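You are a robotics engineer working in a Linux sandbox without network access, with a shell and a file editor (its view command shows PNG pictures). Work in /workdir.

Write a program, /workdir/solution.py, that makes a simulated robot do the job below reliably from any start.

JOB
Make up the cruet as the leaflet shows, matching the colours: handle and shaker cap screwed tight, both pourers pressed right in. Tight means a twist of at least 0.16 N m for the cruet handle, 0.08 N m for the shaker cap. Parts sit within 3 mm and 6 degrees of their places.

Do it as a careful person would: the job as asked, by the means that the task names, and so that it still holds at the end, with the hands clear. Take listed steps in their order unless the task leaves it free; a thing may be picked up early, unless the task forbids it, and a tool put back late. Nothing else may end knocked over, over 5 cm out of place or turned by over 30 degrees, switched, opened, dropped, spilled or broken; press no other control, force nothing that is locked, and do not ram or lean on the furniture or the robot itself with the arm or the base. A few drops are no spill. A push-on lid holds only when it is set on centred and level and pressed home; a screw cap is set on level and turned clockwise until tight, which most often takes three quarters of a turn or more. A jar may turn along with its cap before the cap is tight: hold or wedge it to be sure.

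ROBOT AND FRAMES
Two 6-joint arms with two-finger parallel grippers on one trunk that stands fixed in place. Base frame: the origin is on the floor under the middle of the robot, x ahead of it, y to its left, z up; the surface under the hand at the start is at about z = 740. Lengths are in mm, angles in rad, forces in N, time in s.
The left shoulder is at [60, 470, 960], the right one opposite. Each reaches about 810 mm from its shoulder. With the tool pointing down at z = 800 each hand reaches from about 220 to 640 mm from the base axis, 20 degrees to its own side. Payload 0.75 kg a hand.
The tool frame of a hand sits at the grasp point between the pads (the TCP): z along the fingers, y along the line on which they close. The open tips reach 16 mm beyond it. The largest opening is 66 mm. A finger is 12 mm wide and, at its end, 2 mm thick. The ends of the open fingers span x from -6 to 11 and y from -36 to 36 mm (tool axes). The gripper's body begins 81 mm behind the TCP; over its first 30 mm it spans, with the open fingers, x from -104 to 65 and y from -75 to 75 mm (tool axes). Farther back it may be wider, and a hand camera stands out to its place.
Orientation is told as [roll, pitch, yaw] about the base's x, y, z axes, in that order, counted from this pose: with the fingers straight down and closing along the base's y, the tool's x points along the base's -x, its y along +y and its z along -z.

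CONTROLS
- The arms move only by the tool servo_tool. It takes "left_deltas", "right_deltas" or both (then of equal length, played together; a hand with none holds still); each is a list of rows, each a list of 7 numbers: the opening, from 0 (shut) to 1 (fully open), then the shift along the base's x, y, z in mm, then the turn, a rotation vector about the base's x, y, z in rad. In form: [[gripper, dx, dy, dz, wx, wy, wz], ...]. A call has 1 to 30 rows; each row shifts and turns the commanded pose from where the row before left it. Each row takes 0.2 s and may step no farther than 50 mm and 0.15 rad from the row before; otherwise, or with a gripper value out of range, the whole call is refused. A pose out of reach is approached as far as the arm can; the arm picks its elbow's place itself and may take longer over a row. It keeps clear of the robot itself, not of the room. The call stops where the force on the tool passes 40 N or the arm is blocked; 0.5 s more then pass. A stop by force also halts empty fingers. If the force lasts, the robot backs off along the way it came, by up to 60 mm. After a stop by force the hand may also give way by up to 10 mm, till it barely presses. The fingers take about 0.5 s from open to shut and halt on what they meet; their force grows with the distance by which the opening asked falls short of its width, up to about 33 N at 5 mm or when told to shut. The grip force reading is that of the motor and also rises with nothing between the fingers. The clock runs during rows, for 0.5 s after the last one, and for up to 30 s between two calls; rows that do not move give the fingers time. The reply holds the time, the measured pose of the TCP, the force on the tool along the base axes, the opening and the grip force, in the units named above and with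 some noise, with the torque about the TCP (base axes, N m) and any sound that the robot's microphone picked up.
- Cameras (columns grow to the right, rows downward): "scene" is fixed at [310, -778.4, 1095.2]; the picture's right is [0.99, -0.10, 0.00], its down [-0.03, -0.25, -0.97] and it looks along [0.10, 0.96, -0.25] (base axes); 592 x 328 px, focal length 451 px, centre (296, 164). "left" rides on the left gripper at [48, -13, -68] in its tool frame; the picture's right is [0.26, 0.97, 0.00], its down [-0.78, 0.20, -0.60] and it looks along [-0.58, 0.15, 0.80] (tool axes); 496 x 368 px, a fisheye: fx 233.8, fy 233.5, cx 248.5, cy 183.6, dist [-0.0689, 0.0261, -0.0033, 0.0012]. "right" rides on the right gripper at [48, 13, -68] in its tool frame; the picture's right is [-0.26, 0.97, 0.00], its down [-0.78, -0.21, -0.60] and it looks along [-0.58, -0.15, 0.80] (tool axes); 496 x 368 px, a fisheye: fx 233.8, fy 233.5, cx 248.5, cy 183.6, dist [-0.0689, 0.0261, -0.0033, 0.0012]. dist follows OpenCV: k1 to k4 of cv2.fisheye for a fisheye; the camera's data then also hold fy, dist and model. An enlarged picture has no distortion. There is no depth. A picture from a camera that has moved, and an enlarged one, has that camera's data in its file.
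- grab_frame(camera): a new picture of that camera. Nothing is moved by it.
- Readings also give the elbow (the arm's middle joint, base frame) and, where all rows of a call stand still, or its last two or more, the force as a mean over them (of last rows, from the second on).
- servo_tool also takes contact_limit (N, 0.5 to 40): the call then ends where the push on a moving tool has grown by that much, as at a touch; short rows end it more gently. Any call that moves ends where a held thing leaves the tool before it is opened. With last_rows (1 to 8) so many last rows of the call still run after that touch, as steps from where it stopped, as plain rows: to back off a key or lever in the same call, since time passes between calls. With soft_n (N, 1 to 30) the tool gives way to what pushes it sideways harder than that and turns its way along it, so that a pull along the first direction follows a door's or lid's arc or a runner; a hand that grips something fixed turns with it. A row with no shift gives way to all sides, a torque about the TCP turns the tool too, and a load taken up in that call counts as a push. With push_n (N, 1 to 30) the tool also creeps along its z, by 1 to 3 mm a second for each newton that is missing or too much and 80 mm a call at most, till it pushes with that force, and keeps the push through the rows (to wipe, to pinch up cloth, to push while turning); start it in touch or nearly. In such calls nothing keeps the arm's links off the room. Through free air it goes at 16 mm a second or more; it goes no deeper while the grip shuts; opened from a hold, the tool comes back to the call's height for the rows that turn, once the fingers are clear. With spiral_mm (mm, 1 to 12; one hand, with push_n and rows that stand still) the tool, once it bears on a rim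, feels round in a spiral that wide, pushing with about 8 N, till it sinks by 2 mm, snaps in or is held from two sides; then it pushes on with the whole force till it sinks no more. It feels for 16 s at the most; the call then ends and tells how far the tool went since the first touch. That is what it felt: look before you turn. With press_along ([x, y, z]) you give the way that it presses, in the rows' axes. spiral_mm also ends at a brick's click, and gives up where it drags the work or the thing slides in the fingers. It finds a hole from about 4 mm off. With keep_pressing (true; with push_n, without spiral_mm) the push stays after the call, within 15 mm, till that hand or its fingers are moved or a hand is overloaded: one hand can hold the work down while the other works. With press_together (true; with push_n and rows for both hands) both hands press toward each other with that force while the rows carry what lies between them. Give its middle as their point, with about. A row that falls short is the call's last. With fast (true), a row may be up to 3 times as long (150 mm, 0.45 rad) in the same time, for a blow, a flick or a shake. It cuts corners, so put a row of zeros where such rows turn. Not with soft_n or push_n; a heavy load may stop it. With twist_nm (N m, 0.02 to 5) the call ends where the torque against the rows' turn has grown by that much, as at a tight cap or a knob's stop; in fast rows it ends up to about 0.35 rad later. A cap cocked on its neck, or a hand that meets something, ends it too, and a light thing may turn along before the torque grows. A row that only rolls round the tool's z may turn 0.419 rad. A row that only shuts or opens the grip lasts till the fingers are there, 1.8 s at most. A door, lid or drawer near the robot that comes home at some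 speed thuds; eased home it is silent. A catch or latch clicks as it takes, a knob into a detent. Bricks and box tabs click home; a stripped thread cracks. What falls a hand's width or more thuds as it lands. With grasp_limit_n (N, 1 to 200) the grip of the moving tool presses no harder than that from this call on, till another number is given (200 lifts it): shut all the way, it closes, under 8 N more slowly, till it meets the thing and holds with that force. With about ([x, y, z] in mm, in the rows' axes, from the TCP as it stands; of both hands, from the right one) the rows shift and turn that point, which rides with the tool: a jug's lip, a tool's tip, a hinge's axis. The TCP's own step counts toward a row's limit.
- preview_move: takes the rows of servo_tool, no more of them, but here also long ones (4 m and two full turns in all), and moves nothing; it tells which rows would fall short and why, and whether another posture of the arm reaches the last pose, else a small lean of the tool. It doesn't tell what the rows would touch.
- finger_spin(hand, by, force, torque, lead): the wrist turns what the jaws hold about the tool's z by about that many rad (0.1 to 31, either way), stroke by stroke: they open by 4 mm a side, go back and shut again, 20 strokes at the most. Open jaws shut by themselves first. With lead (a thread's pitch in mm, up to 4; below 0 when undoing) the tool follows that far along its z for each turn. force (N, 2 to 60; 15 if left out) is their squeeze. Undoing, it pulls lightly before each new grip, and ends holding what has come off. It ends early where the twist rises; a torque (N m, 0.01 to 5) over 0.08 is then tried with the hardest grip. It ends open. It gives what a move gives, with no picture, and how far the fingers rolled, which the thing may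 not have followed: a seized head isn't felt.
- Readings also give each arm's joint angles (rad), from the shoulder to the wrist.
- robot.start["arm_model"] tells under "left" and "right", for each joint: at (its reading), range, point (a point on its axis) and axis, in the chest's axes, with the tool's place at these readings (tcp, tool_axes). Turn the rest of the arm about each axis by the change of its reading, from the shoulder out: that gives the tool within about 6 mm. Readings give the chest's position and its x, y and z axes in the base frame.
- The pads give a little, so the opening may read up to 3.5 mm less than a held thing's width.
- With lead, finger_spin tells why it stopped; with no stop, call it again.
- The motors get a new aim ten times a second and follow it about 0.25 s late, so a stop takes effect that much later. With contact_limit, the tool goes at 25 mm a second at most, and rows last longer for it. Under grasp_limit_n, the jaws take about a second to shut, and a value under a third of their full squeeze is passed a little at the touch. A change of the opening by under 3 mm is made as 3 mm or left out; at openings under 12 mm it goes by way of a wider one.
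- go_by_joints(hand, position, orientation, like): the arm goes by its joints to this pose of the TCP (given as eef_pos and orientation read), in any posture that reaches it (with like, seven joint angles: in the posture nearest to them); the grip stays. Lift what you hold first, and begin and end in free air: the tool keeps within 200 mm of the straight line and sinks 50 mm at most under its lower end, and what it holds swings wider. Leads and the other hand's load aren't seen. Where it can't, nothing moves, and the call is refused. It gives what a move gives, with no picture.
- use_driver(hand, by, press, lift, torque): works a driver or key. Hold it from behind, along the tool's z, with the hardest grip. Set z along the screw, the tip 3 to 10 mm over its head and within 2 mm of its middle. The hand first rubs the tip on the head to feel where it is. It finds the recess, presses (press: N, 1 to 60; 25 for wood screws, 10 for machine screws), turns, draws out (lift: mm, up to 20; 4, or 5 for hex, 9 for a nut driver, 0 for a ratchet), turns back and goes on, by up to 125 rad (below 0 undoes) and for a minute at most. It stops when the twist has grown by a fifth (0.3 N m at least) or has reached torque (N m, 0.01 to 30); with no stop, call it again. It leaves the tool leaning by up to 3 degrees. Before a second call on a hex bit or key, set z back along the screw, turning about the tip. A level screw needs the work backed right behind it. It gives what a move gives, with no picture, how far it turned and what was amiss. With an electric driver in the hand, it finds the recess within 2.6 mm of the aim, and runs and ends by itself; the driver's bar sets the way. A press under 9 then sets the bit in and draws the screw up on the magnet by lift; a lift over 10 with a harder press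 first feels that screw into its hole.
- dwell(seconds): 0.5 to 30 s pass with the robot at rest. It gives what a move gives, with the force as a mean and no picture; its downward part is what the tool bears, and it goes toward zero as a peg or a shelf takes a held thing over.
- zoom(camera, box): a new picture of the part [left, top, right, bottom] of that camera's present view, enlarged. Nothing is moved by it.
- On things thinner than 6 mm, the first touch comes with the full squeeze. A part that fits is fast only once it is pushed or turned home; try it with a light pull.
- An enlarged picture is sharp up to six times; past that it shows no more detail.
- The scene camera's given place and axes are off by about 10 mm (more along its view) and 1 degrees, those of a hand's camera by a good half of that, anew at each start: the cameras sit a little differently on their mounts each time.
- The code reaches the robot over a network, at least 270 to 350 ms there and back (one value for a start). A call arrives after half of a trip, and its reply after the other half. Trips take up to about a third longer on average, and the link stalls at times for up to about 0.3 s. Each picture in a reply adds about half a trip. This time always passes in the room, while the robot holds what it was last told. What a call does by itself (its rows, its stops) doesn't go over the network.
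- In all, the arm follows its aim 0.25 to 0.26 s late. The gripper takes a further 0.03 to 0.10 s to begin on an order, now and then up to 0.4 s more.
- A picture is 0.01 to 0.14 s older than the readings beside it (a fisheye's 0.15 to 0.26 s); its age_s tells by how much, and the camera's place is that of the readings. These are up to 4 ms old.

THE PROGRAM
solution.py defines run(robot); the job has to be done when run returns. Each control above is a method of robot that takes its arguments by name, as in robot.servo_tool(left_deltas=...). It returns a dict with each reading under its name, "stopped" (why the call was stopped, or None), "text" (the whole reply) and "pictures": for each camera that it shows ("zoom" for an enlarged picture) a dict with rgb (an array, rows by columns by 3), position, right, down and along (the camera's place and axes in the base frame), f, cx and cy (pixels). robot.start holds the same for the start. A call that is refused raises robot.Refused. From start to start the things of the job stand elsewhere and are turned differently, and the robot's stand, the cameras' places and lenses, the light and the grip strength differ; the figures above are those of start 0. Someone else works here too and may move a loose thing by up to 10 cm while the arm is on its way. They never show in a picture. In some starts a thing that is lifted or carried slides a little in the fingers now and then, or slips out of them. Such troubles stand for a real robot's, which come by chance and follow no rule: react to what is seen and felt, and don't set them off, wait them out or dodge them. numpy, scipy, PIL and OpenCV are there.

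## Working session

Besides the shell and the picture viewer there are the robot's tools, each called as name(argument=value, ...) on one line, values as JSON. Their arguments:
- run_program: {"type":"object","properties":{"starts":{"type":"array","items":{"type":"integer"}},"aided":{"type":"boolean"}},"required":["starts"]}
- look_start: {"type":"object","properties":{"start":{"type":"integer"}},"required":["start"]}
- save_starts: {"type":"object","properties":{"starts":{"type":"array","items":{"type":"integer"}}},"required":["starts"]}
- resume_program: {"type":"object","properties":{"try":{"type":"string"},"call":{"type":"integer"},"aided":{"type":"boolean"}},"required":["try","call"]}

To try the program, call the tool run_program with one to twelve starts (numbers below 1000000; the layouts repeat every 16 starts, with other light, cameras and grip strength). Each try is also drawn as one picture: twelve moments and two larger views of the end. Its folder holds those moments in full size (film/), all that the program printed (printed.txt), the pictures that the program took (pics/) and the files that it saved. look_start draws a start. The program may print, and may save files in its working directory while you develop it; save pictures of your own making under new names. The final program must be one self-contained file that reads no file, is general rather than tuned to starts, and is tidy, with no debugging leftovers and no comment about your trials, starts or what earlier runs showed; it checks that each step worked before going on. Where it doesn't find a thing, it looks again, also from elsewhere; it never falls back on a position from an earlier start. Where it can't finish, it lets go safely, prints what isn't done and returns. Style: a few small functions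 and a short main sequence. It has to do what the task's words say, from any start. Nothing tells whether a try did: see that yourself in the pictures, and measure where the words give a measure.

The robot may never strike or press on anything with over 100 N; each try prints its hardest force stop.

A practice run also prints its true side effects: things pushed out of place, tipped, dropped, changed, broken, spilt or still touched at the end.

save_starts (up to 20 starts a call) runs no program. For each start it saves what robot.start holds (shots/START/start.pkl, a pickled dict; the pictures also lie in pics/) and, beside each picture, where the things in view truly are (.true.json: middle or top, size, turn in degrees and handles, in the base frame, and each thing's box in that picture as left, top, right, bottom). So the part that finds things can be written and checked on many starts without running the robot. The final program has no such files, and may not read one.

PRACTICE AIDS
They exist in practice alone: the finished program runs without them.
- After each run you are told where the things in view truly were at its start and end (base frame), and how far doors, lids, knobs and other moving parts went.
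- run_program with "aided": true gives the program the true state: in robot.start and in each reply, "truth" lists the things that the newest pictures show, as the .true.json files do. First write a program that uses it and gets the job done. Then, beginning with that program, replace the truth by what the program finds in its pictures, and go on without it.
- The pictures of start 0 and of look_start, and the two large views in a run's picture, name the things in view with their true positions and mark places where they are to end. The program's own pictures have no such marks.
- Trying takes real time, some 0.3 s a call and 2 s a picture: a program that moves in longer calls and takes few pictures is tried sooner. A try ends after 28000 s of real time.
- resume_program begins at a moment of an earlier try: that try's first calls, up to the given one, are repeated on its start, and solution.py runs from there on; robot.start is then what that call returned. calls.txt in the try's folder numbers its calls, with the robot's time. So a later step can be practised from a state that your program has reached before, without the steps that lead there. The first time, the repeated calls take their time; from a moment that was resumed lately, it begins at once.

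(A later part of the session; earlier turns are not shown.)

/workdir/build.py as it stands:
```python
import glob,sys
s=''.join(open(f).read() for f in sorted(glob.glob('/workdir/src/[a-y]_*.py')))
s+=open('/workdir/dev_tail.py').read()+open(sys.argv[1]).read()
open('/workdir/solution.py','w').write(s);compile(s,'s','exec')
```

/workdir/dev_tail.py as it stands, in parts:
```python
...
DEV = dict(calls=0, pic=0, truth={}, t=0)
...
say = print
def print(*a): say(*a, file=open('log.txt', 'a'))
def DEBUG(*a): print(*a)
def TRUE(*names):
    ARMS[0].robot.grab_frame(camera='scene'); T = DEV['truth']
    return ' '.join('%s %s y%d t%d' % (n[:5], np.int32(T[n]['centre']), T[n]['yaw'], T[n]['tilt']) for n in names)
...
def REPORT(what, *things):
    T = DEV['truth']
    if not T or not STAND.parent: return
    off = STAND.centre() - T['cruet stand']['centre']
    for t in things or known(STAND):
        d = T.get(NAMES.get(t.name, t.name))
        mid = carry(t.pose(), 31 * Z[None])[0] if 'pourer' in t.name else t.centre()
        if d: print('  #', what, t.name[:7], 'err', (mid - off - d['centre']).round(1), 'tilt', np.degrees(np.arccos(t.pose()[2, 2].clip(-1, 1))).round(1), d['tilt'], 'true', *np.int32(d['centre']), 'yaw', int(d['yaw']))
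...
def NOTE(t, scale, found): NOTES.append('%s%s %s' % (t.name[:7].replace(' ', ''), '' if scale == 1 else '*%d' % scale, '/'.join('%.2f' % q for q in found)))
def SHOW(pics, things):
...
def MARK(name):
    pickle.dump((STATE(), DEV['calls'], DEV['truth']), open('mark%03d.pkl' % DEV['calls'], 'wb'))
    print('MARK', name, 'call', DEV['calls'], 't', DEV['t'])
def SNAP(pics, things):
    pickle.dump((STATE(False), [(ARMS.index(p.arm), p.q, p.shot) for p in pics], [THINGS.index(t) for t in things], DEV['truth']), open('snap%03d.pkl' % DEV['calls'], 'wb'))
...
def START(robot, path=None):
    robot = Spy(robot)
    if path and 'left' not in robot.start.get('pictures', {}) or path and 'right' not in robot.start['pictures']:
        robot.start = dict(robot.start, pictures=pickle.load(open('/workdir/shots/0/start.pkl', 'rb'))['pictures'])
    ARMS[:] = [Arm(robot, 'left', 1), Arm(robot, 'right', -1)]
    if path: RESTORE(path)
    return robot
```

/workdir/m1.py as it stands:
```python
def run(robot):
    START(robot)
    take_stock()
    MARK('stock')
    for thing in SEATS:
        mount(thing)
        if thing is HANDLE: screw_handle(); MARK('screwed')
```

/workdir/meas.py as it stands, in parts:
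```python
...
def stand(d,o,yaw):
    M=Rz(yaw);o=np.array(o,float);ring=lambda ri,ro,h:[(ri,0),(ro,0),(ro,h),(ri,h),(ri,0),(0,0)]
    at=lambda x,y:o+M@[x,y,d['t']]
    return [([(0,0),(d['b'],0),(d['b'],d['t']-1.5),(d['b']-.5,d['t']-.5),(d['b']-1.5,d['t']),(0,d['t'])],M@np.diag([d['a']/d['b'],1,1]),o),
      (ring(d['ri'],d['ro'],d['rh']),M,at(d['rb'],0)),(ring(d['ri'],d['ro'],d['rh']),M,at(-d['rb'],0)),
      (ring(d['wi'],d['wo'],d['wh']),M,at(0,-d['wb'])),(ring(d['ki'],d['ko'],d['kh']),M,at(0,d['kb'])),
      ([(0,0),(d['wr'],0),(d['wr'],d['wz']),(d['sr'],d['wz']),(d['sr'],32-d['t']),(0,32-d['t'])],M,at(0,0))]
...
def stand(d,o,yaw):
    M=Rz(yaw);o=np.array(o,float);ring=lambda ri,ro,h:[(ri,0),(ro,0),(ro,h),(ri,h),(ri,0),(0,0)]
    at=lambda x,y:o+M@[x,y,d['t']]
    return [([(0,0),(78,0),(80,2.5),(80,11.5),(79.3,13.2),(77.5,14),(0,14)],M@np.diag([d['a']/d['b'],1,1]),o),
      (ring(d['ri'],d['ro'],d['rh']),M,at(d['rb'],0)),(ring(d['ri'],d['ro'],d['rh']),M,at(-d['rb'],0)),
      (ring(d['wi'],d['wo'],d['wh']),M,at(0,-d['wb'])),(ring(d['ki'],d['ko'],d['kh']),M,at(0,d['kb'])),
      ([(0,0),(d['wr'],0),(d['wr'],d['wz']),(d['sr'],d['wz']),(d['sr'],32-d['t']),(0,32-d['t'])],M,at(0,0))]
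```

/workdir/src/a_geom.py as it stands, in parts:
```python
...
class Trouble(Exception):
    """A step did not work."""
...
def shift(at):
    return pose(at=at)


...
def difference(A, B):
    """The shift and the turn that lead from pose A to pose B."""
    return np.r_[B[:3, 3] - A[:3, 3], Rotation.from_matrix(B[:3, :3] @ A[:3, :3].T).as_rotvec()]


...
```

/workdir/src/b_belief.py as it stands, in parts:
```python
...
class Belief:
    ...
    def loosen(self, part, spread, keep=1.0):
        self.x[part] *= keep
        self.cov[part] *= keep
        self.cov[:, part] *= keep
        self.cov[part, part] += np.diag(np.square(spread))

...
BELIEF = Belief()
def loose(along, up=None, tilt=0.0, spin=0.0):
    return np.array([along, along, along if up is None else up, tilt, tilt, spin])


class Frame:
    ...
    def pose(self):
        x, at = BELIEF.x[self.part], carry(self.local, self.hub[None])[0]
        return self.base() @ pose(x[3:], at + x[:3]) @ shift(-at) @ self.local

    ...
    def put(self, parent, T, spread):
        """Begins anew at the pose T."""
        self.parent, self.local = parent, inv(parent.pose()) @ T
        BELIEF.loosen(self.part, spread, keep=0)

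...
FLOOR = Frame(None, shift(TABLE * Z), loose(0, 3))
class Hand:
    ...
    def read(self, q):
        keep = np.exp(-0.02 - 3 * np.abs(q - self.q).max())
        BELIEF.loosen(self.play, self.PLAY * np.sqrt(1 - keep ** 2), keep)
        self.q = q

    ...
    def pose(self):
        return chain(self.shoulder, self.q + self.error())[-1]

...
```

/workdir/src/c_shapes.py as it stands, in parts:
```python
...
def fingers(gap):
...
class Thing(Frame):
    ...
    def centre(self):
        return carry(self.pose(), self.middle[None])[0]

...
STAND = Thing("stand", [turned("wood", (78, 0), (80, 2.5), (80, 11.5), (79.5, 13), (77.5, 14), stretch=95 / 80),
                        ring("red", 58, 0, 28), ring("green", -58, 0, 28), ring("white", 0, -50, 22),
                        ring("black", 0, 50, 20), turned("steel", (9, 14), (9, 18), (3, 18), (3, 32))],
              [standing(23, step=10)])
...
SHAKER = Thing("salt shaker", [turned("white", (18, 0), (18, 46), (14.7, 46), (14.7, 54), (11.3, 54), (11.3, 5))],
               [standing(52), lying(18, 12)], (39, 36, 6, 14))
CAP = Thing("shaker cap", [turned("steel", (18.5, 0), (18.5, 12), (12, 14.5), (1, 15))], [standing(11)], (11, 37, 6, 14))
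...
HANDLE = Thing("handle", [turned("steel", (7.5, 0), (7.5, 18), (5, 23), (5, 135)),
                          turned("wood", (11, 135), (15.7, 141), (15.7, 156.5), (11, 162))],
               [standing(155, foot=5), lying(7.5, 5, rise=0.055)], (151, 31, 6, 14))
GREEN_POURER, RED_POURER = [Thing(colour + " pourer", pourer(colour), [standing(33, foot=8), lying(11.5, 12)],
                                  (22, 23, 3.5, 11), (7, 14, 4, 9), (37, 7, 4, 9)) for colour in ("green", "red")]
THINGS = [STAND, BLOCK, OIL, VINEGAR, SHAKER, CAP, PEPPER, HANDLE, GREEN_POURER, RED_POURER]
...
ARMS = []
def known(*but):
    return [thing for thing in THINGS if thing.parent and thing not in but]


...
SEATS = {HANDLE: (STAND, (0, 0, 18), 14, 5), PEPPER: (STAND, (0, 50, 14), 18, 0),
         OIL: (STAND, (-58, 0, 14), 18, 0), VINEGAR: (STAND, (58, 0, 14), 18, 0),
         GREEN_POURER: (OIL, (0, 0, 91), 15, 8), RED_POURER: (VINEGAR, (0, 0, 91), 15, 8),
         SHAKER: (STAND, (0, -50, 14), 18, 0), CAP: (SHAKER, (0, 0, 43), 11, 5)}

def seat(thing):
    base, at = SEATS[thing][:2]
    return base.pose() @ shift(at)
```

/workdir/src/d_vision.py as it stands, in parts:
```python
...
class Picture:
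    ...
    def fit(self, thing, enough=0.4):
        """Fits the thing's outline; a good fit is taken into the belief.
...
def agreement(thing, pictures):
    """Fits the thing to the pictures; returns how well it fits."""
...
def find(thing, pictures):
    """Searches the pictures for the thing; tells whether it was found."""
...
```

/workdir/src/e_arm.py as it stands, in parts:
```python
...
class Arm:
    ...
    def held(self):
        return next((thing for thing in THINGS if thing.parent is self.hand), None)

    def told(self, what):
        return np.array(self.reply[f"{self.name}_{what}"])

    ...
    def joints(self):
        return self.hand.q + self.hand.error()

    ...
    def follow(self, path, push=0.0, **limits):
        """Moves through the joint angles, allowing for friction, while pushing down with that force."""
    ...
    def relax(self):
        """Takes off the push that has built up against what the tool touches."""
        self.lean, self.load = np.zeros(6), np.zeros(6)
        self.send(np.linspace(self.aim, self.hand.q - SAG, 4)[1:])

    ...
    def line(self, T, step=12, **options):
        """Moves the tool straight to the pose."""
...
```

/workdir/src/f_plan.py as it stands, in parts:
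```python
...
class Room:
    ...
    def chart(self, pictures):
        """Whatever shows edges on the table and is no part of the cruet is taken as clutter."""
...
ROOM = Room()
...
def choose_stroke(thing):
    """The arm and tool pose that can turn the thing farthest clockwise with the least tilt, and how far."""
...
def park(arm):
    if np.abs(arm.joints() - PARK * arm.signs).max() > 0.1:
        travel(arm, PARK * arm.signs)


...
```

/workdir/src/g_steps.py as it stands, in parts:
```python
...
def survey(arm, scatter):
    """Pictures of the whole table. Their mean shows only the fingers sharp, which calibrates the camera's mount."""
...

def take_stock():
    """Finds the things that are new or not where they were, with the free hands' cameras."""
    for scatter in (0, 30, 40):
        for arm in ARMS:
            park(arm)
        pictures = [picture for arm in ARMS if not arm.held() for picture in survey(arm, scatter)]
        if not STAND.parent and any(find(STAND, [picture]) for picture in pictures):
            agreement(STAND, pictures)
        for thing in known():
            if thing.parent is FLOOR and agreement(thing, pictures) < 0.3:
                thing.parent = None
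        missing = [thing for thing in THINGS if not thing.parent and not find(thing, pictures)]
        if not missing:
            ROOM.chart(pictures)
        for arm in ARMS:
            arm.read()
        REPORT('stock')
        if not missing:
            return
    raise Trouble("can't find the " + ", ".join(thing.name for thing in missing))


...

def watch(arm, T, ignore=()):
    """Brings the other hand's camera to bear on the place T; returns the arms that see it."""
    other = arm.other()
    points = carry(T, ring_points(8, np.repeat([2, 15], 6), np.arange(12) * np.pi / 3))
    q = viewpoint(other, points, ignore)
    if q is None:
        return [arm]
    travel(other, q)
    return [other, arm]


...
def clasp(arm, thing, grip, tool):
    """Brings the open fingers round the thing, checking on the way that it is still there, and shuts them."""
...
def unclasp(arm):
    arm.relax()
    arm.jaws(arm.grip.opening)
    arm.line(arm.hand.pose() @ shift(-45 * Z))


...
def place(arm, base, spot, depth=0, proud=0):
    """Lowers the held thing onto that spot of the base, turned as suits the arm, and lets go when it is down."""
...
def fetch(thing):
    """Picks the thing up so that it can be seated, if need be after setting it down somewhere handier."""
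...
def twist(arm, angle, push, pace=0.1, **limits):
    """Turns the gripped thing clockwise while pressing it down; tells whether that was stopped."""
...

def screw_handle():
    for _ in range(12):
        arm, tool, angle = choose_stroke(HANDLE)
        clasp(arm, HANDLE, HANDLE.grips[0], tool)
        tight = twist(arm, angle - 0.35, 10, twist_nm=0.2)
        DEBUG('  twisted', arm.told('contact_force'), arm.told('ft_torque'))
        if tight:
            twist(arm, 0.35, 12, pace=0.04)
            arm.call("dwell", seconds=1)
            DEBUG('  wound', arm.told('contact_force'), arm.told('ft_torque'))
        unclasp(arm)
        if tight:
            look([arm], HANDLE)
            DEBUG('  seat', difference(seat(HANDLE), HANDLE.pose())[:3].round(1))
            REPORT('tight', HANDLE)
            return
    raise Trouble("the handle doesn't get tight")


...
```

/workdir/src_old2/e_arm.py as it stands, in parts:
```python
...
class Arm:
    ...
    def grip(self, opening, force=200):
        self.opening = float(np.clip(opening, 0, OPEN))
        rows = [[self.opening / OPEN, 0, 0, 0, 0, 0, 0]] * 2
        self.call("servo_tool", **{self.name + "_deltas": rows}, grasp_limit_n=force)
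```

resume_program(try="024_start21", call=172, aided=true)

```text
start 21: the program ran to its end; ended at 408 s after 90 calls; force stops 0; side effects: none; picture: runs/027_start21/film.png
truly, at the start (base frame, mm): cruet stand middle [398.0, 75.0, 756.0], turned -90.0 degrees; oil bottle middle [553.0, 236.0, 793.0], turned -75.0 degrees; vinegar bottle middle [259.0, -110.0, 793.0], turned 12.0 degrees; salt shaker middle [444.0, 262.0, 767.0], turned -128.0 degrees; pepper pot middle [398.0, -200.0, 769.0], turned -91.0 degrees; cruet handle middle [561.0, 85.0, 826.0], turned 87.0 degrees; green pourer middle [564.0, 144.0, 779.0], turned -93.0 degrees; red pourer middle [499.0, -102.0, 751.0], turned -110.0 degrees; shaker cap middle [339.0, 243.0, 747.0], turned 79.0 degrees; burner bar middle [533.0, -208.0, 775.0], turned -90.0 degrees; burner bar middle [533.0, -242.0, 775.0], turned -90.0 degrees; cruet parts block middle [561.0, 85.0, 751.0], turned -93.0 degrees; slotted block middle [533.0, -242.0, 751.0], turned -90.0 degrees; burner bar middle [533.0, -276.0, 775.0], turned -90.0 degrees; cruet leaflet middle [729.0, 75.0, 873.0], turned -96.0 degrees; thumb nut middle [648.0, -225.0, 747.0], turned 90.0 degrees
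truly, at the end (base frame, mm): cruet stand middle [398.0, 94.0, 756.0], turned -93.0 degrees; oil bottle middle [553.0, 236.0, 793.0], turned -75.0 degrees; vinegar bottle middle [259.0, -110.0, 793.0], turned 12.0 degrees; salt shaker middle [346.0, 100.0, 784.0], turned 132.0 degrees; pepper pot middle [398.0, -200.0, 769.0], turned -91.0 degrees; cruet handle middle [561.0, 85.0, 826.0], turned 87.0 degrees; green pourer middle [564.0, 144.0, 779.0], turned -93.0 degrees; red pourer middle [499.0, -102.0, 751.0], turned -110.0 degrees; shaker cap middle [343.0, 105.0, 810.0], turned 168.0 degrees; cruet parts block middle [561.0, 85.0, 751.0], turned -93.0 degrees; burner bar middle [533.0, -208.0, 775.0], turned -90.0 degrees; cruet leaflet middle [729.0, 75.0, 873.0], turned -96.0 degrees; burner bar middle [533.0, -242.0, 775.0], turned -90.0 degrees; slotted block middle [533.0, -242.0, 751.0], turned -90.0 degrees; burner bar middle [533.0, -276.0, 775.0], turned -90.0 degrees; thumb nut middle [648.0, -225.0, 747.0], turned 90.0 degrees
0.4683202931604787 -70.0 190
gap 34.9
0 0.12 0.04 [-0.5 -4.5] 35.9 shaker 124.0 rel 70.0
1 0.66 -0.52 [-0.3 -7.6] 35.9 shaker 124.0 rel 66.0
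2 1.21 -1.08 [ -0.5 -10.4] 35.9 shaker 124.0 rel 63.0
3 1.32 -1.29 [ -0.9 -14. ] 35.9 shaker 122.0 rel 58.0
4 1.46 -1.32 [ -1.6 -18.2] 35.7 shaker 120.0 rel 53.0
5 1.75 -1.67 [ -2.4 -21.4] 35.5 shaker 119.0 rel 52.0
6 2.31 -2.2 [ -2.2 -24.5] 35.3 shaker 117.0 rel 52.0
7 2.72 -2.58 [ -1.9 -27.6] 35.3 shaker 116.0 rel 53.0
8 2.65 -2.68 [ -1.7 -31.8] 34.4 shaker 116.0 rel 53.0
9 1.38 -1.23 [ -1.7 -40. ] 33.0 shaker 116.0 rel 49.0
10 1.3 -1.25 [ -1.8 -44.9] 30.2 shaker 120.0 rel 48.0
11 1.55 -1.55 [ -2.4 -48.6] 29.2 shaker 121.0 rel 47.0
12 2.22 -2.1 [ -2.  -51.4] 27.7 shaker 122.0 rel 47.0
13 1.93 -1.41 [ -1.6 -55.6] 25.6 shaker 123.0 rel 45.0
14 2.5 -2.43 [ -1.7 -59.6] 23.7 shaker 123.0 rel 45.0
15 3.07 -2.89 [ -1.4 -62.2] 22.7 shaker 124.0 rel 45.0
16 3.58 -3.42 [ -1.7 -65.2] 21.6 shaker 125.0 rel 44.0
17 0.01 0.01 [ -3.2 -81.9] 3.6 shaker 133.0 rel 36.0
18 0.19 -0.05 [ -3.9 -85.7] 3.4 shaker 133.0 rel 36.0
19 0.2 0.0 [ -5. -90.] 3.1 shaker 133.0 rel 36.0
20 0.6 -0.51 [ -5.1 -93.7] 3.1 shaker 133.0 rel 36.0
21 1.2 -0.96 [ -5.3 -96.6] 3.1 shaker 133.0 rel 36.0
22 1.74 -1.58 [ -5.  -99.1] 2.9 shaker 133.0 rel 36.0
23 2.31 -2.2 [  -5.3 -102. ] 2.9 shaker 133.0 rel 36.0
shake [343 105 810] y168 t13 salt  [346 100 784] y132 t13
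```

```bash
cd /workdir; cat > m2.py <<'E'
def run(robot):
    import glob
    robot=START(robot,'/workdir/runs/024_start21/mark172.pkl')
    arm=[a for a in ARMS if a.gap<40][0];t=CAP
    def show(*w):
        M=arm.told('contact_force')[2],arm.told('ft_torque')[2];TRUE();T=DEV['truth']
        say(*w,*M,(difference(T0,arm.hand.pose())*[1,1,1,57,57,57]).round(1)[[2,5]],arm.gap,'shaker',T['salt shaker']['yaw'],'rel',(T['shaker cap']['yaw']-T['salt shaker']['yaw']+180)%360-180)
    T0=arm.hand.pose()
    for nm in (0.03,0.03,0.05,0.08,0.11,0.14,0.17):
        st=twist(arm,0.9 if nm<.04 else .4,14,pace=0.02,twist_nm=nm);show(nm,st and st[:18])
        if not st and nm>.04: break
    unclasp(arm)
    for F in (6,10,14,18):
        arm,tool,a=choose_stroke(t);clasp(arm,t,t.grips[0],tool);T0=arm.hand.pose()
        for nm in (0.05,0.08,0.11,0.14,0.17,0.2,0.25):
            st=twist(arm,0.4,F,pace=0.04,twist_nm=nm);show('F',F,nm,st and st[:18])
            if not st: break
        unclasp(arm)
E
python3 build.py m2.py
```

```text
(no output)
```

resume_program(try="024_start21", call=172, aided=true)

```text
start 21: the program ran to its end; ended at 532 s after 138 calls; force stops 0; side effects: none; picture: runs/028_start21/film.png
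truly, at the start (base frame, mm): cruet stand middle [398.0, 75.0, 756.0], turned -90.0 degrees; oil bottle middle [553.0, 236.0, 793.0], turned -75.0 degrees; vinegar bottle middle [259.0, -110.0, 793.0], turned 12.0 degrees; salt shaker middle [444.0, 262.0, 767.0], turned -128.0 degrees; pepper pot middle [398.0, -200.0, 769.0], turned -91.0 degrees; cruet handle middle [561.0, 85.0, 826.0], turned 87.0 degrees; green pourer middle [564.0, 144.0, 779.0], turned -93.0 degrees; red pourer middle [499.0, -102.0, 751.0], turned -110.0 degrees; shaker cap middle [339.0, 243.0, 747.0], turned 79.0 degrees; burner bar middle [533.0, -208.0, 775.0], turned -90.0 degrees; burner bar middle [533.0, -242.0, 775.0], turned -90.0 degrees; cruet parts block middle [561.0, 85.0, 751.0], turned -93.0 degrees; slotted block middle [533.0, -242.0, 751.0], turned -90.0 degrees; burner bar middle [533.0, -276.0, 775.0], turned -90.0 degrees; cruet leaflet middle [729.0, 75.0, 873.0], turned -96.0 degrees; thumb nut middle [648.0, -225.0, 747.0], turned 90.0 degrees
truly, at the end (base frame, mm): cruet stand middle [396.0, 75.0, 756.0], turned -91.0 degrees; oil bottle middle [553.0, 236.0, 793.0], turned -75.0 degrees; vinegar bottle middle [259.0, -110.0, 793.0], turned 12.0 degrees; salt shaker middle [347.0, 77.0, 781.0], turned -83.0 degrees; pepper pot middle [398.0, -200.0, 769.0], turned -91.0 degrees; cruet handle middle [561.0, 85.0, 826.0], turned 87.0 degrees; green pourer middle [564.0, 144.0, 779.0], turned -93.0 degrees; red pourer middle [499.0, -102.0, 751.0], turned -110.0 degrees; shaker cap middle [347.0, 77.0, 808.0], turned -56.0 degrees; cruet parts block middle [561.0, 85.0, 751.0], turned -93.0 degrees; burner bar middle [533.0, -208.0, 775.0], turned -90.0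 degrees; cruet leaflet middle [729.0, 75.0, 873.0], turned -96.0 degrees; burner bar middle [533.0, -242.0, 775.0], turned -90.0 degrees; slotted block middle [533.0, -242.0, 751.0], turned -90.0 degrees; burner bar middle [533.0, -276.0, 775.0], turned -90.0 degrees; burner frame middle [555.0, -450.0, 794.0], turned -90.0 degrees
0.03 None 15.3 0.18 [ -1.7 -50.9] 35.9 shaker 112.0 rel 35.0
0.03 stopped in row 27  1.3 -0.15 [ -1.9 -79.5] 35.9 shaker 92.0 rel 27.0
0.05 stopped in row 3 ( 0.6 -0.09 [ -1.9 -80.2] 35.9 shaker 91.0 rel 27.0
0.08 stopped in row 3 ( 2.1 -0.14 [ -1.8 -81.3] 35.9 shaker 90.0 rel 27.0
0.11 stopped in row 11  1.7 -0.06 [ -1.8 -91.1] 35.9 shaker 80.0 rel 27.0
0.14 None 12.0 0.16 [  -2.1 -112.8] 35.9 shaker 58.0 rel 27.0
F 6 0.05 stopped in row 3 ( -0.1 -0.12 [ 0.1 -4.5] 35.9 shaker 53.0 rel 27.0
F 6 0.08 stopped in row 3 ( 1.4 -0.11 [ 0.2 -8.9] 35.9 shaker 49.0 rel 27.0
F 6 0.11 None 3.7 0.15 [ -0.5 -30.4] 35.7 shaker 28.0 rel 27.0
F 10 0.05 stopped in row 3 ( 1.5 -0.16 [-0.8 -3.4] 35.7 shaker 27.0 rel 27.0
F 10 0.08 stopped in row 4 ( 1.1 -0.16 [-1.2 -7.5] 35.7 shaker 24.0 rel 27.0
F 10 0.11 None 7.9 0.22 [ -1.7 -28.8] 35.5 shaker 5.0 rel 27.0
F 14 0.05 stopped in row 3 ( 2.3 -0.14 [-0.6 -2.6] 35.5 shaker 4.0 rel 27.0
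F 14 0.08 stopped in row 3 ( 1.5 -0.15 [-0.6 -4.5] 35.5 shaker 2.0 rel 27.0
F 14 0.11 stopped in row 4 ( 1.7 -0.09 [-0.6 -6.6] 35.5 shaker 0.0 rel 27.0
F 14 0.14 stopped in row 5 ( 0.8 -0.09 [ -0.8 -13.8] 35.5 shaker -6.0 rel 27.0
F 14 0.17 None 13.1 0.16 [ -1.1 -35.3] 35.5 shaker -28.0 rel 27.0
F 18 0.05 stopped in row 3 ( 1.4 -0.14 [-3.4 -4.3] 35.5 shaker -28.0 rel 27.0
F 18 0.08 stopped in row 3 ( 1.2 -0.14 [-3.5 -5.7] 35.5 shaker -29.0 rel 27.0
F 18 0.11 stopped in row 3 ( 2.5 -0.11 [-3.5 -7.7] 35.5 shaker -31.0 rel 27.0
F 18 0.14 stopped in row 3 ( 1.5 -0.18 [-3.5 -9.8] 35.5 shaker -33.0 rel 27.0
F 18 0.17 stopped in row 5 ( 2.1 -0.18 [ -3.6 -16.2] 35.5 shaker -40.0 rel 27.0
F 18 0.2 stopped in row 11  1.5 0.01 [ -3.5 -37.6] 35.5 shaker -61.0 rel 27.0
F 18 0.25 None 18.6 0.24 [ -3.8 -59.1] 35.5 shaker -83.0 rel 27.0
```

```bash
cd /workdir; python3 - <<'E'
def sub(f,a,b,n=1):
    s=open(f).read(); assert s.count(a)==n,(f,a,s.count(a)); open(f,'w').write(s.replace(a,b))
sub('src/b_belief.py','''        self.x[part] *= keep
        self.cov[part] *= keep
''','''        self.x[part] *= keep
        self.cov[part] *= np.reshape(keep, (-1, 1))
''')
sub('src/c_shapes.py','CAP: (SHAKER, (0, 0, 43), 11, 5)}','CAP: (SHAKER, (0, 0, 46), 8, 3.5)}')
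sub('src/c_shapes.py','(0, 0, 91), 15, 8)','(0, 0, 91), 15, 6)',2)
s=open('src/c_shapes.py').read()
s+='''

def off_seat(thing):
    """How far the thing is beside its seat, above it, and askew."""
    T = inv(seat(thing)) @ thing.pose()
    return norm(T[:2, 3]), T[2, 3], norm(T[:2, 2])
'''
open('src/c_shapes.py','w').write(s)
f='src/g_steps.py'
s=open(f).read()
a=s.index('def take_stock');b=s.index('def watch(')
s=s[:a]+'''def still_there(thing, pictures):
    for scale in (1, 3):
        unsettle(thing, scale)
        quality = agreement(thing, pictures)
        DEBUG('  still', thing.name, round(quality, 2))
        if quality > 0.36:
            return True


def take_stock():
    """Finds the things that are new or not where they were, with the free hands' cameras."""
    for scatter in (0, 30, 40):
        for arm in ARMS:
            park(arm)
        pictures = [picture for arm in ARMS if not arm.held() for picture in survey(arm, scatter)]
        SNAP(pictures, [])
        if not (STAND.parent and still_there(STAND, pictures)) and any(find(STAND, [picture]) for picture in pictures):
            agreement(STAND, pictures)
        for thing in known(STAND, *[arm.held() for arm in ARMS]):
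            if STAND.parent and not still_there(thing, pictures):
                thing.parent = None
        missing = [thing for thing in THINGS if not thing.parent and not find(thing, pictures)]
        if not missing:
            ROOM.chart(pictures)
        for arm in ARMS:
            arm.read()
        REPORT('stock')
        if not missing:
            return
    raise Trouble("can't find the " + ", ".join(thing.name for thing in missing))


def unsettle(thing, scale=1):
    """Allows for the thing having shifted: on the table, within its seat or in the fingers."""
    if thing.parent is FLOOR:
        BELIEF.loosen(thing.part, scale * loose(1.5, 0, 0, 1 / thing.size))
    elif thing.parent in THINGS:
        BELIEF.loosen(thing.part, scale * loose(0.6, 0.7, 0.008), keep=[0.6, 0.6, 1, 0.6, 0.6, 1])
    else:
        BELIEF.loosen(thing.part, scale * np.array([1.5, 0.2, 1.5, 0.015, 0.04, 0.015]))


def look(arms, *things):
    """Fits the things with what they stand on, and then all else nearby, to new pictures from these arms."""
    def stack(thing):
        return stack(thing.parent) + [thing] if thing in THINGS else []

    pictures = [arm.picture() for arm in arms]
    SNAP(pictures, things)
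    first = list(dict.fromkeys(sum(map(stack, things), [])))
    for thing in first:
        for scale, enough in ((1, 0.4), (3, 0.5), (6, 0.55)):
            unsettle(thing, scale)
            found = [picture.fit(thing, enough) or 0 for picture in pictures]
            NOTE(thing, scale, found)
            if max(found) > enough or thing not in things:
                break
        else:
            SHOW(pictures, things)
            raise Trouble(f"the {thing.name} isn't where it was")
    for picture, thing in itertools.product(pictures, known(*first)):
        if norm(thing.centre() - picture.T[:3, 3]) < 300:
            picture.fit(thing)
    SHOW(pictures, things)


'''+s[b:]
s=s[:s.index('def screw_handle')]+'''def screw(thing, push, torque):
    """Turns the thing stroke by stroke until a new stroke meets that torque at once, then winds it a little more.

    The push keeps what it sits on from turning along."""
    for _ in range(26):
        arm, tool, angle = choose_stroke(thing)
        clasp(arm, thing, thing.grips[0], tool)
        before = arm.hand.pose()
        stopped = twist(arm, angle, push, twist_nm=torque)
        tight = "torque" in str(stopped) and norm(difference(before, arm.hand.pose())[3:]) < 0.35
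        DEBUG('  twisted', np.degrees(difference(before, arm.hand.pose())[5]).round(), arm.told('contact_force'), arm.told('ft_torque'))
        if tight:
            twist(arm, 0.3, push + 2, pace=0.04)
            DEBUG('  wound', arm.told('contact_force'), arm.told('ft_torque'))
        unclasp(arm)
        if tight:
            return arm
    raise Trouble(f"the {thing.name} doesn't get tight")


def press(thing):
    """Pushes the pourer straight down, harder and harder, until it snaps home."""
    arm, tool, _ = choose_stroke(thing)
    clasp(arm, thing, thing.grips[0], tool)
    for push in range(10, 46, 5):
        if arm.follow(arm.joints()[None], push=push) or arm.told("contact_force")[2] > 29:
            break
    DEBUG('  pressed', push, arm.told('contact_force'))
    unclasp(arm)
    thing.put(thing.parent, shift(1.5 * Z) @ seat(thing), loose(0.5, 2.5, 0.01))
    return arm


FASTEN = {HANDLE: lambda: screw(HANDLE, 10, 0.2), CAP: lambda: screw(CAP, 16, 0.09),
          GREEN_POURER: lambda: press(GREEN_POURER), RED_POURER: lambda: press(RED_POURER)}


def mount(thing):
    """Takes the thing from wherever it has got to, on the table, in a hand or on its seat, to its finished state."""
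    base, at, depth, proud = SEATS[thing]
    if thing.parent is FLOOR:
        for arm in ARMS:
            park(arm)
        fetch(thing)
    for arm in ARMS:
        if arm.held() is thing:
            place(arm, base, shift(at), depth, proud)
    MARK('mounted ' + thing.name)
    if thing in FASTEN:
        arm = FASTEN[thing]()
        look(watch(arm, thing.pose(), [thing, base]), thing)
    beside, above, askew = off_seat(thing)
    DEBUG('  off seat', round(beside, 1), round(above, 1), round(np.degrees(askew), 1))
    REPORT('done', thing)
    if beside > 3 or above > 2 or askew > 0.09:
        raise Trouble(f"the {thing.name} isn't right home")


def clear_hands():
    """Backs both hands off; what has slipped out of one counts as lost."""
    for arm in ARMS:
        if arm.held() and arm.gap < arm.grip.width - 4.5:
            arm.held().parent = None
        if arm.held():
            arm.relax()
            arm.line(shift(30 * Z) @ arm.hand.pose())
        elif arm.opening == 0:
            unclasp(arm)


def insist(thing):
    """Mounts the thing; after any trouble, looks the table over and goes on from how things stand."""
    for attempt in range(6):
        try:
            if attempt:
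                clear_hands()
                take_stock()
            return mount(thing)
        except Trouble as trouble:
            print(f"Trouble with the {thing.name}: {trouble}")
            ALERT(thing, trouble)
    raise Trouble(f"gave up on the {thing.name}")
'''
open(f,'w').write(s)
s=open('dev_tail.py').read()
s+='''def ALERT(thing, trouble):
    say('!', DEV['calls'], thing.name, ':', trouble); MARK('trouble')
def GUARD(f):
    import traceback
    t0 = time.time()
    try: f()
    except Exception as e:
        print(traceback.format_exc()); say('FAILED', DEV['calls'], repr(e), traceback.extract_tb(e.__traceback__)[-1][1:3])
    say('real', int(time.time() - t0), 'cpu', int(time.process_time()))
'''
open('dev_tail.py','w').write(s)
open('m1.py','w').write('''def main():
    take_stock()
    MARK('stock')
    for thing in SEATS:
        insist(thing)
        MARK('done ' + thing.name)
    for arm in ARMS: park(arm)
def run(robot):
    START(robot)
    GUARD(main)
''')
E
python3 build.py m1.py; grep -h "over handle\|down handle" runs/021_*/log.txt runs/021_*/printed.txt 2>/dev/null | cut -c1-120
```

```text
  # over handle err [-0.3  0.2  0.6] tilt 0.4 0 true 354 85 865 yaw -7
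  # down handle err [ 0.  -0.3  0.3] tilt 0.3 0 true 352 84 843 yaw -7
MARK down handle call 64 t 136.9
  # over handle err [0.8 0.2 0.9] tilt 0.8 1 true 376 19 865 yaw -5
  # down handle err [ 0.1 -0.4  0.5] tilt 0.2 0 true 372 20 843 yaw -6
MARK down handle call 65 t 135.4
  # over handle err [-0.3  0.4  0. ] tilt 0.8 1 true 401 74 868 yaw 18
  # down handle err [-0.3  0.9  0.2] tilt 0.1 0 true 398 74 843 yaw 18
MARK down handle call 64 t 135.9
  # over handle err [-0.2 -0.9  0.5] tilt 0.5 1 true 456 19 866 yaw 61
  # down handle err [-0.5 -0.6  0.5] tilt 0.2 0 true 457 21 843 yaw 61
MARK down handle call 64 t 135.2
```

run_program(starts=[17,18,20,24], aided=true)

```text
start 17: the program ran to its end; ended at 1459 s after 762 calls; force stops 0; side effects: none; picture: runs/029_start17/film.png
truly, at the start (base frame, mm): cruet stand middle [351.0, 85.0, 756.0], turned -97.0 degrees; oil bottle middle [481.0, 235.0, 793.0], turned 90.0 degrees; vinegar bottle middle [412.0, -127.0, 793.0], turned -18.0 degrees; salt shaker middle [402.0, 271.0, 767.0], turned -80.0 degrees; pepper pot middle [539.0, -120.0, 769.0], turned 74.0 degrees; cruet handle middle [543.0, 75.0, 826.0], turned 90.0 degrees; green pourer middle [565.0, 216.0, 751.0], turned -118.0 degrees; red pourer middle [485.0, 77.0, 751.0], turned 164.0 degrees; shaker cap middle [276.0, 248.0, 747.0], turned 85.0 degrees; cruet parts block middle [543.0, 75.0, 751.0], turned -90.0 degrees; burner bar middle [533.0, -208.0, 775.0], turned -90.0 degrees; burner bar middle [533.0, -242.0, 775.0], turned -90.0 degrees; burner bar middle [533.0, -276.0, 775.0], turned -90.0 degrees; slotted block middle [533.0, -242.0, 751.0], turned -90.0 degrees
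truly, at the end (base frame, mm): cruet stand middle [345.0, 87.0, 756.0], turned -97.0 degrees; oil bottle middle [351.0, 145.0, 807.0], turned -6.0 degrees; vinegar bottle middle [338.0, 29.0, 807.0], turned 50.0 degrees; salt shaker middle [294.0, 93.0, 781.0], turned -45.0 degrees; pepper pot middle [395.0, 82.0, 783.0], turned -163.0 degrees; cruet handle middle [345.0, 87.0, 839.0], turned -7.0 degrees; green pourer middle [351.0, 145.0, 876.0], turned 13.0 degrees; red pourer middle [338.0, 29.0, 876.0], turned -167.0 degrees; shaker cap middle [294.0, 93.0, 808.0], turned -83.0 degrees; burner bar middle [533.0, -276.0, 775.0], turned -90.0 degrees; burner bar middle [533.0, -242.0, 775.0], turned -90.0 degrees; burner frame middle [555.0, -450.0, 794.0], turned -90.0 degrees; burner bar middle [533.0, -208.0, 775.0], turned -90.0 degrees; slotted block middle [533.0, -242.0, 751.0], turned -90.0 degrees
real 1841 cpu 93

start 18: the program ran to its end; ended at 1324 s after 671 calls; force stops 0; side effects: none; picture: runs/029_start18/film.png
truly, at the start (base frame, mm): cruet stand middle [373.0, 20.0, 756.0], turned -99.0 degrees; oil bottle middle [460.0, 195.0, 793.0], turned 83.0 degrees; vinegar bottle middle [307.0, -189.0, 793.0], turned 62.0 degrees; salt shaker middle [371.0, 241.0, 767.0], turned -154.0 degrees; pepper pot middle [382.0, -170.0, 769.0], turned 7.0 degrees; cruet handle middle [558.0, 65.0, 826.0], turned 74.0 degrees; green pourer middle [579.0, 179.0, 751.0], turned -9.0 degrees; red pourer middle [498.0, -165.0, 751.0], turned -101.0 degrees; shaker cap middle [250.0, 173.0, 747.0], turned 80.0 degrees; burner bar middle [533.0, -258.0, 775.0], turned -90.0 degrees; burner bar middle [533.0, -292.0, 775.0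], turned -90.0 degrees; cruet parts block middle [558.0, 65.0, 751.0], turned -106.0 degrees; burner bar middle [533.0, -326.0, 775.0], turned -90.0 degrees; slotted block middle [533.0, -292.0, 751.0], turned -90.0 degrees; thumb nut middle [648.0, -275.0, 747.0], turned 90.0 degrees; cruet leaflet middle [732.0, -14.0, 873.0], turned -92.0 degrees
truly, at the end (base frame, mm): cruet stand middle [363.0, 23.0, 756.0], turned -102.0 degrees; oil bottle middle [453.0, 251.0, 764.0], turned -101.0 degrees; vinegar bottle middle [352.0, -33.0, 807.0], turned 143.0 degrees; salt shaker middle [371.0, 241.0, 767.0], turned -154.0 degrees; pepper pot middle [412.0, 13.0, 783.0], turned 26.0 degrees; cruet handle middle [363.0, 23.0, 839.0], turned -24.0 degrees; green pourer middle [527.0, 236.0, 765.0], turned -94.0 degrees; red pourer middle [498.0, -165.0, 751.0], turned -101.0 degrees; shaker cap middle [250.0, 173.0, 747.0], turned 80.0 degrees; cruet parts block middle [558.0, 68.0, 751.0], turned -108.0 degrees; cruet leaflet middle [732.0, -14.0, 873.0], turned -92.0 degrees; burner bar middle [533.0, -326.0, 775.0], turned -90.0 degrees; burner bar middle [533.0, -292.0, 775.0], turned -90.0 degrees; burner bar middle [533.0, -258.0, 775.0], turned -90.0 degrees; slotted block middle [533.0, -292.0, 751.0], turned -90.0 degrees; burner frame middle [555.0, -500.0, 794.0], turned -90.0 degrees
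! 366 green pourer : the green pourer isn't where it was
! 439 green pourer : the green pourer doesn't go down
! 512 green pourer : the green pourer doesn't go down
! 575 green pourer : the green pourer isn't where it was
! 637 green pourer : the green pourer isn't where it was
! 671 green pourer : the green pourer isn't where it was
FAILED 671 Trouble('gave up on the green pourer') (1343, 'insist')
real 1698 cpu 124

start 20: the program ran to its end; ended at 1597 s after 854 calls; force stops 0; side effects: cr oil pourer is still touched; picture: runs/029_start20/film.png
truly, at the start (base frame, mm): cruet stand middle [440.0, 23.0, 756.0], turned -87.0 degrees; oil bottle middle [488.0, 221.0, 793.0], turned -74.0 degrees; vinegar bottle middle [481.0, -196.0, 793.0], turned -173.0 degrees; salt shaker middle [314.0, 85.0, 767.0], turned -75.0 degrees; pepper pot middle [395.0, -189.0, 769.0], turned -67.0 degrees; cruet handle middle [542.0, 76.0, 753.0], turned -87.0 degrees; green pourer middle [613.0, 145.0, 751.0], turned -145.0 degrees; red pourer middle [622.0, -95.0, 751.0], turned -82.0 degrees; shaker cap middle [333.0, 186.0, 747.0], turned 107.0 degrees; burner bar middle [583.0, -258.0, 775.0], turned -90.0 degrees; cruet parts block middle [599.0, 1.0, 751.0], turned -91.0 degrees; burner bar middle [583.0, -292.0, 775.0], turned -90.0 degrees; burner bar middle [583.0, -326.0, 775.0], turned -90.0 degrees; slotted block middle [583.0, -292.0, 751.0], turned -90.0 degrees
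truly, at the end (base frame, mm): cruet stand middle [438.0, 52.0, 756.0], turned -67.0 degrees; oil bottle middle [416.0, 105.0, 807.0], turned -138.0 degrees; vinegar bottle middle [461.0, 0.0, 807.0], turned 79.0 degrees; salt shaker middle [314.0, 85.0, 767.0], turned -75.0 degrees; pepper pot middle [485.0, 72.0, 783.0], turned -50.0 degrees; cruet handle middle [438.0, 52.0, 839.0], turned 108.0 degrees; green pourer middle [420.0, 106.0, 910.0], turned 155.0 degrees; red pourer middle [622.0, -95.0, 751.0], turned -82.0 degrees; shaker cap middle [333.0, 186.0, 747.0], turned 107.0 degrees; cruet parts block middle [599.0, 1.0, 751.0], turned -91.0 degrees; burner bar middle [583.0, -258.0, 775.0], turned -90.0 degrees; burner bar middle [583.0, -292.0, 775.0], turned -90.0 degrees; slotted block middle [583.0, -292.0, 751.0], turned -90.0 degrees; cruet leaflet middle [792.0, 28.0, 873.0], turned -85.0 degrees; burner bar middle [583.0, -326.0, 775.0], turned -90.0 degrees; thumb nut middle [698.0, -275.0, 747.0], turned 90.0 degrees
! 156 handle : the handle isn't where it was
! 595 green pourer : the green pourer doesn't go down
! 669 green pourer : the green pourer doesn't go down
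! 748 green pourer : the green pourer doesn't go down
! 807 green pourer : the green pourer isn't where it was
! 830 green pourer : the green pourer isn't where it was
! 854 green pourer : the green pourer isn't where it was
FAILED 854 Trouble('gave up on the green pourer') (1343, 'insist')
real 2122 cpu 139

start 24: the program ran to its end; ended at 1937 s after 1001 calls; force stops 0; side effects: none; picture: runs/029_start24/film.png
truly, at the start (base frame, mm): cruet stand middle [457.0, 21.0, 756.0], turned -89.0 degrees; oil bottle middle [572.0, 222.0, 793.0], turned 94.0 degrees; vinegar bottle middle [511.0, -160.0, 793.0], turned 31.0 degrees; salt shaker middle [325.0, 50.0, 767.0], turned -113.0 degrees; pepper pot middle [316.0, -73.0, 769.0], turned -155.0 degrees; cruet handle middle [595.0, 27.0, 826.0], turned 91.0 degrees; green pourer middle [593.0, 87.0, 779.0], turned -89.0 degrees; red pourer middle [596.0, -33.0, 779.0], turned -89.0 degrees; shaker cap middle [343.0, 164.0, 747.0], turned 170.0 degrees; burner bar middle [583.0, -258.0, 775.0], turned -90.0 degrees; burner bar middle [583.0, -292.0, 775.0], turned -90.0 degrees; cruet parts block middle [595.0, 27.0, 751.0], turned -89.0 degrees; burner bar middle [583.0, -326.0, 775.0], turned -90.0 degrees; slotted block middle [583.0, -292.0, 751.0], turned -90.0 degrees
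truly, at the end (base frame, mm): cruet stand middle [430.0, -9.0, 756.0], turned -88.0 degrees; oil bottle middle [428.0, 49.0, 807.0], turned 5.0 degrees; vinegar bottle middle [432.0, -67.0, 807.0], turned 122.0 degrees; salt shaker middle [379.0, -12.0, 781.0], turned 150.0 degrees; pepper pot middle [480.0, -7.0, 783.0], turned -144.0 degrees; cruet handle middle [430.0, -9.0, 839.0], turned 63.0 degrees; green pourer middle [428.0, 49.0, 876.0], turned -161.0 degrees; red pourer middle [432.0, -67.0, 876.0], turned -40.0 degrees; shaker cap middle [379.0, -12.0, 808.0], turned -73.0 degrees; burner bar middle [583.0, -326.0, 775.0], turned -90.0 degrees; burner bar middle [583.0, -292.0, 775.0], turned -90.0 degrees; burner bar middle [583.0, -258.0, 775.0], turned -90.0 degrees; slotted block middle [583.0, -292.0, 751.0], turned -90.0 degrees
! 631 salt shaker : the salt shaker isn't where it was
! 665 salt shaker : the salt shaker isn't where it was
! 739 shaker cap : the shaker cap isn't where it was
real 2305 cpu 127
```

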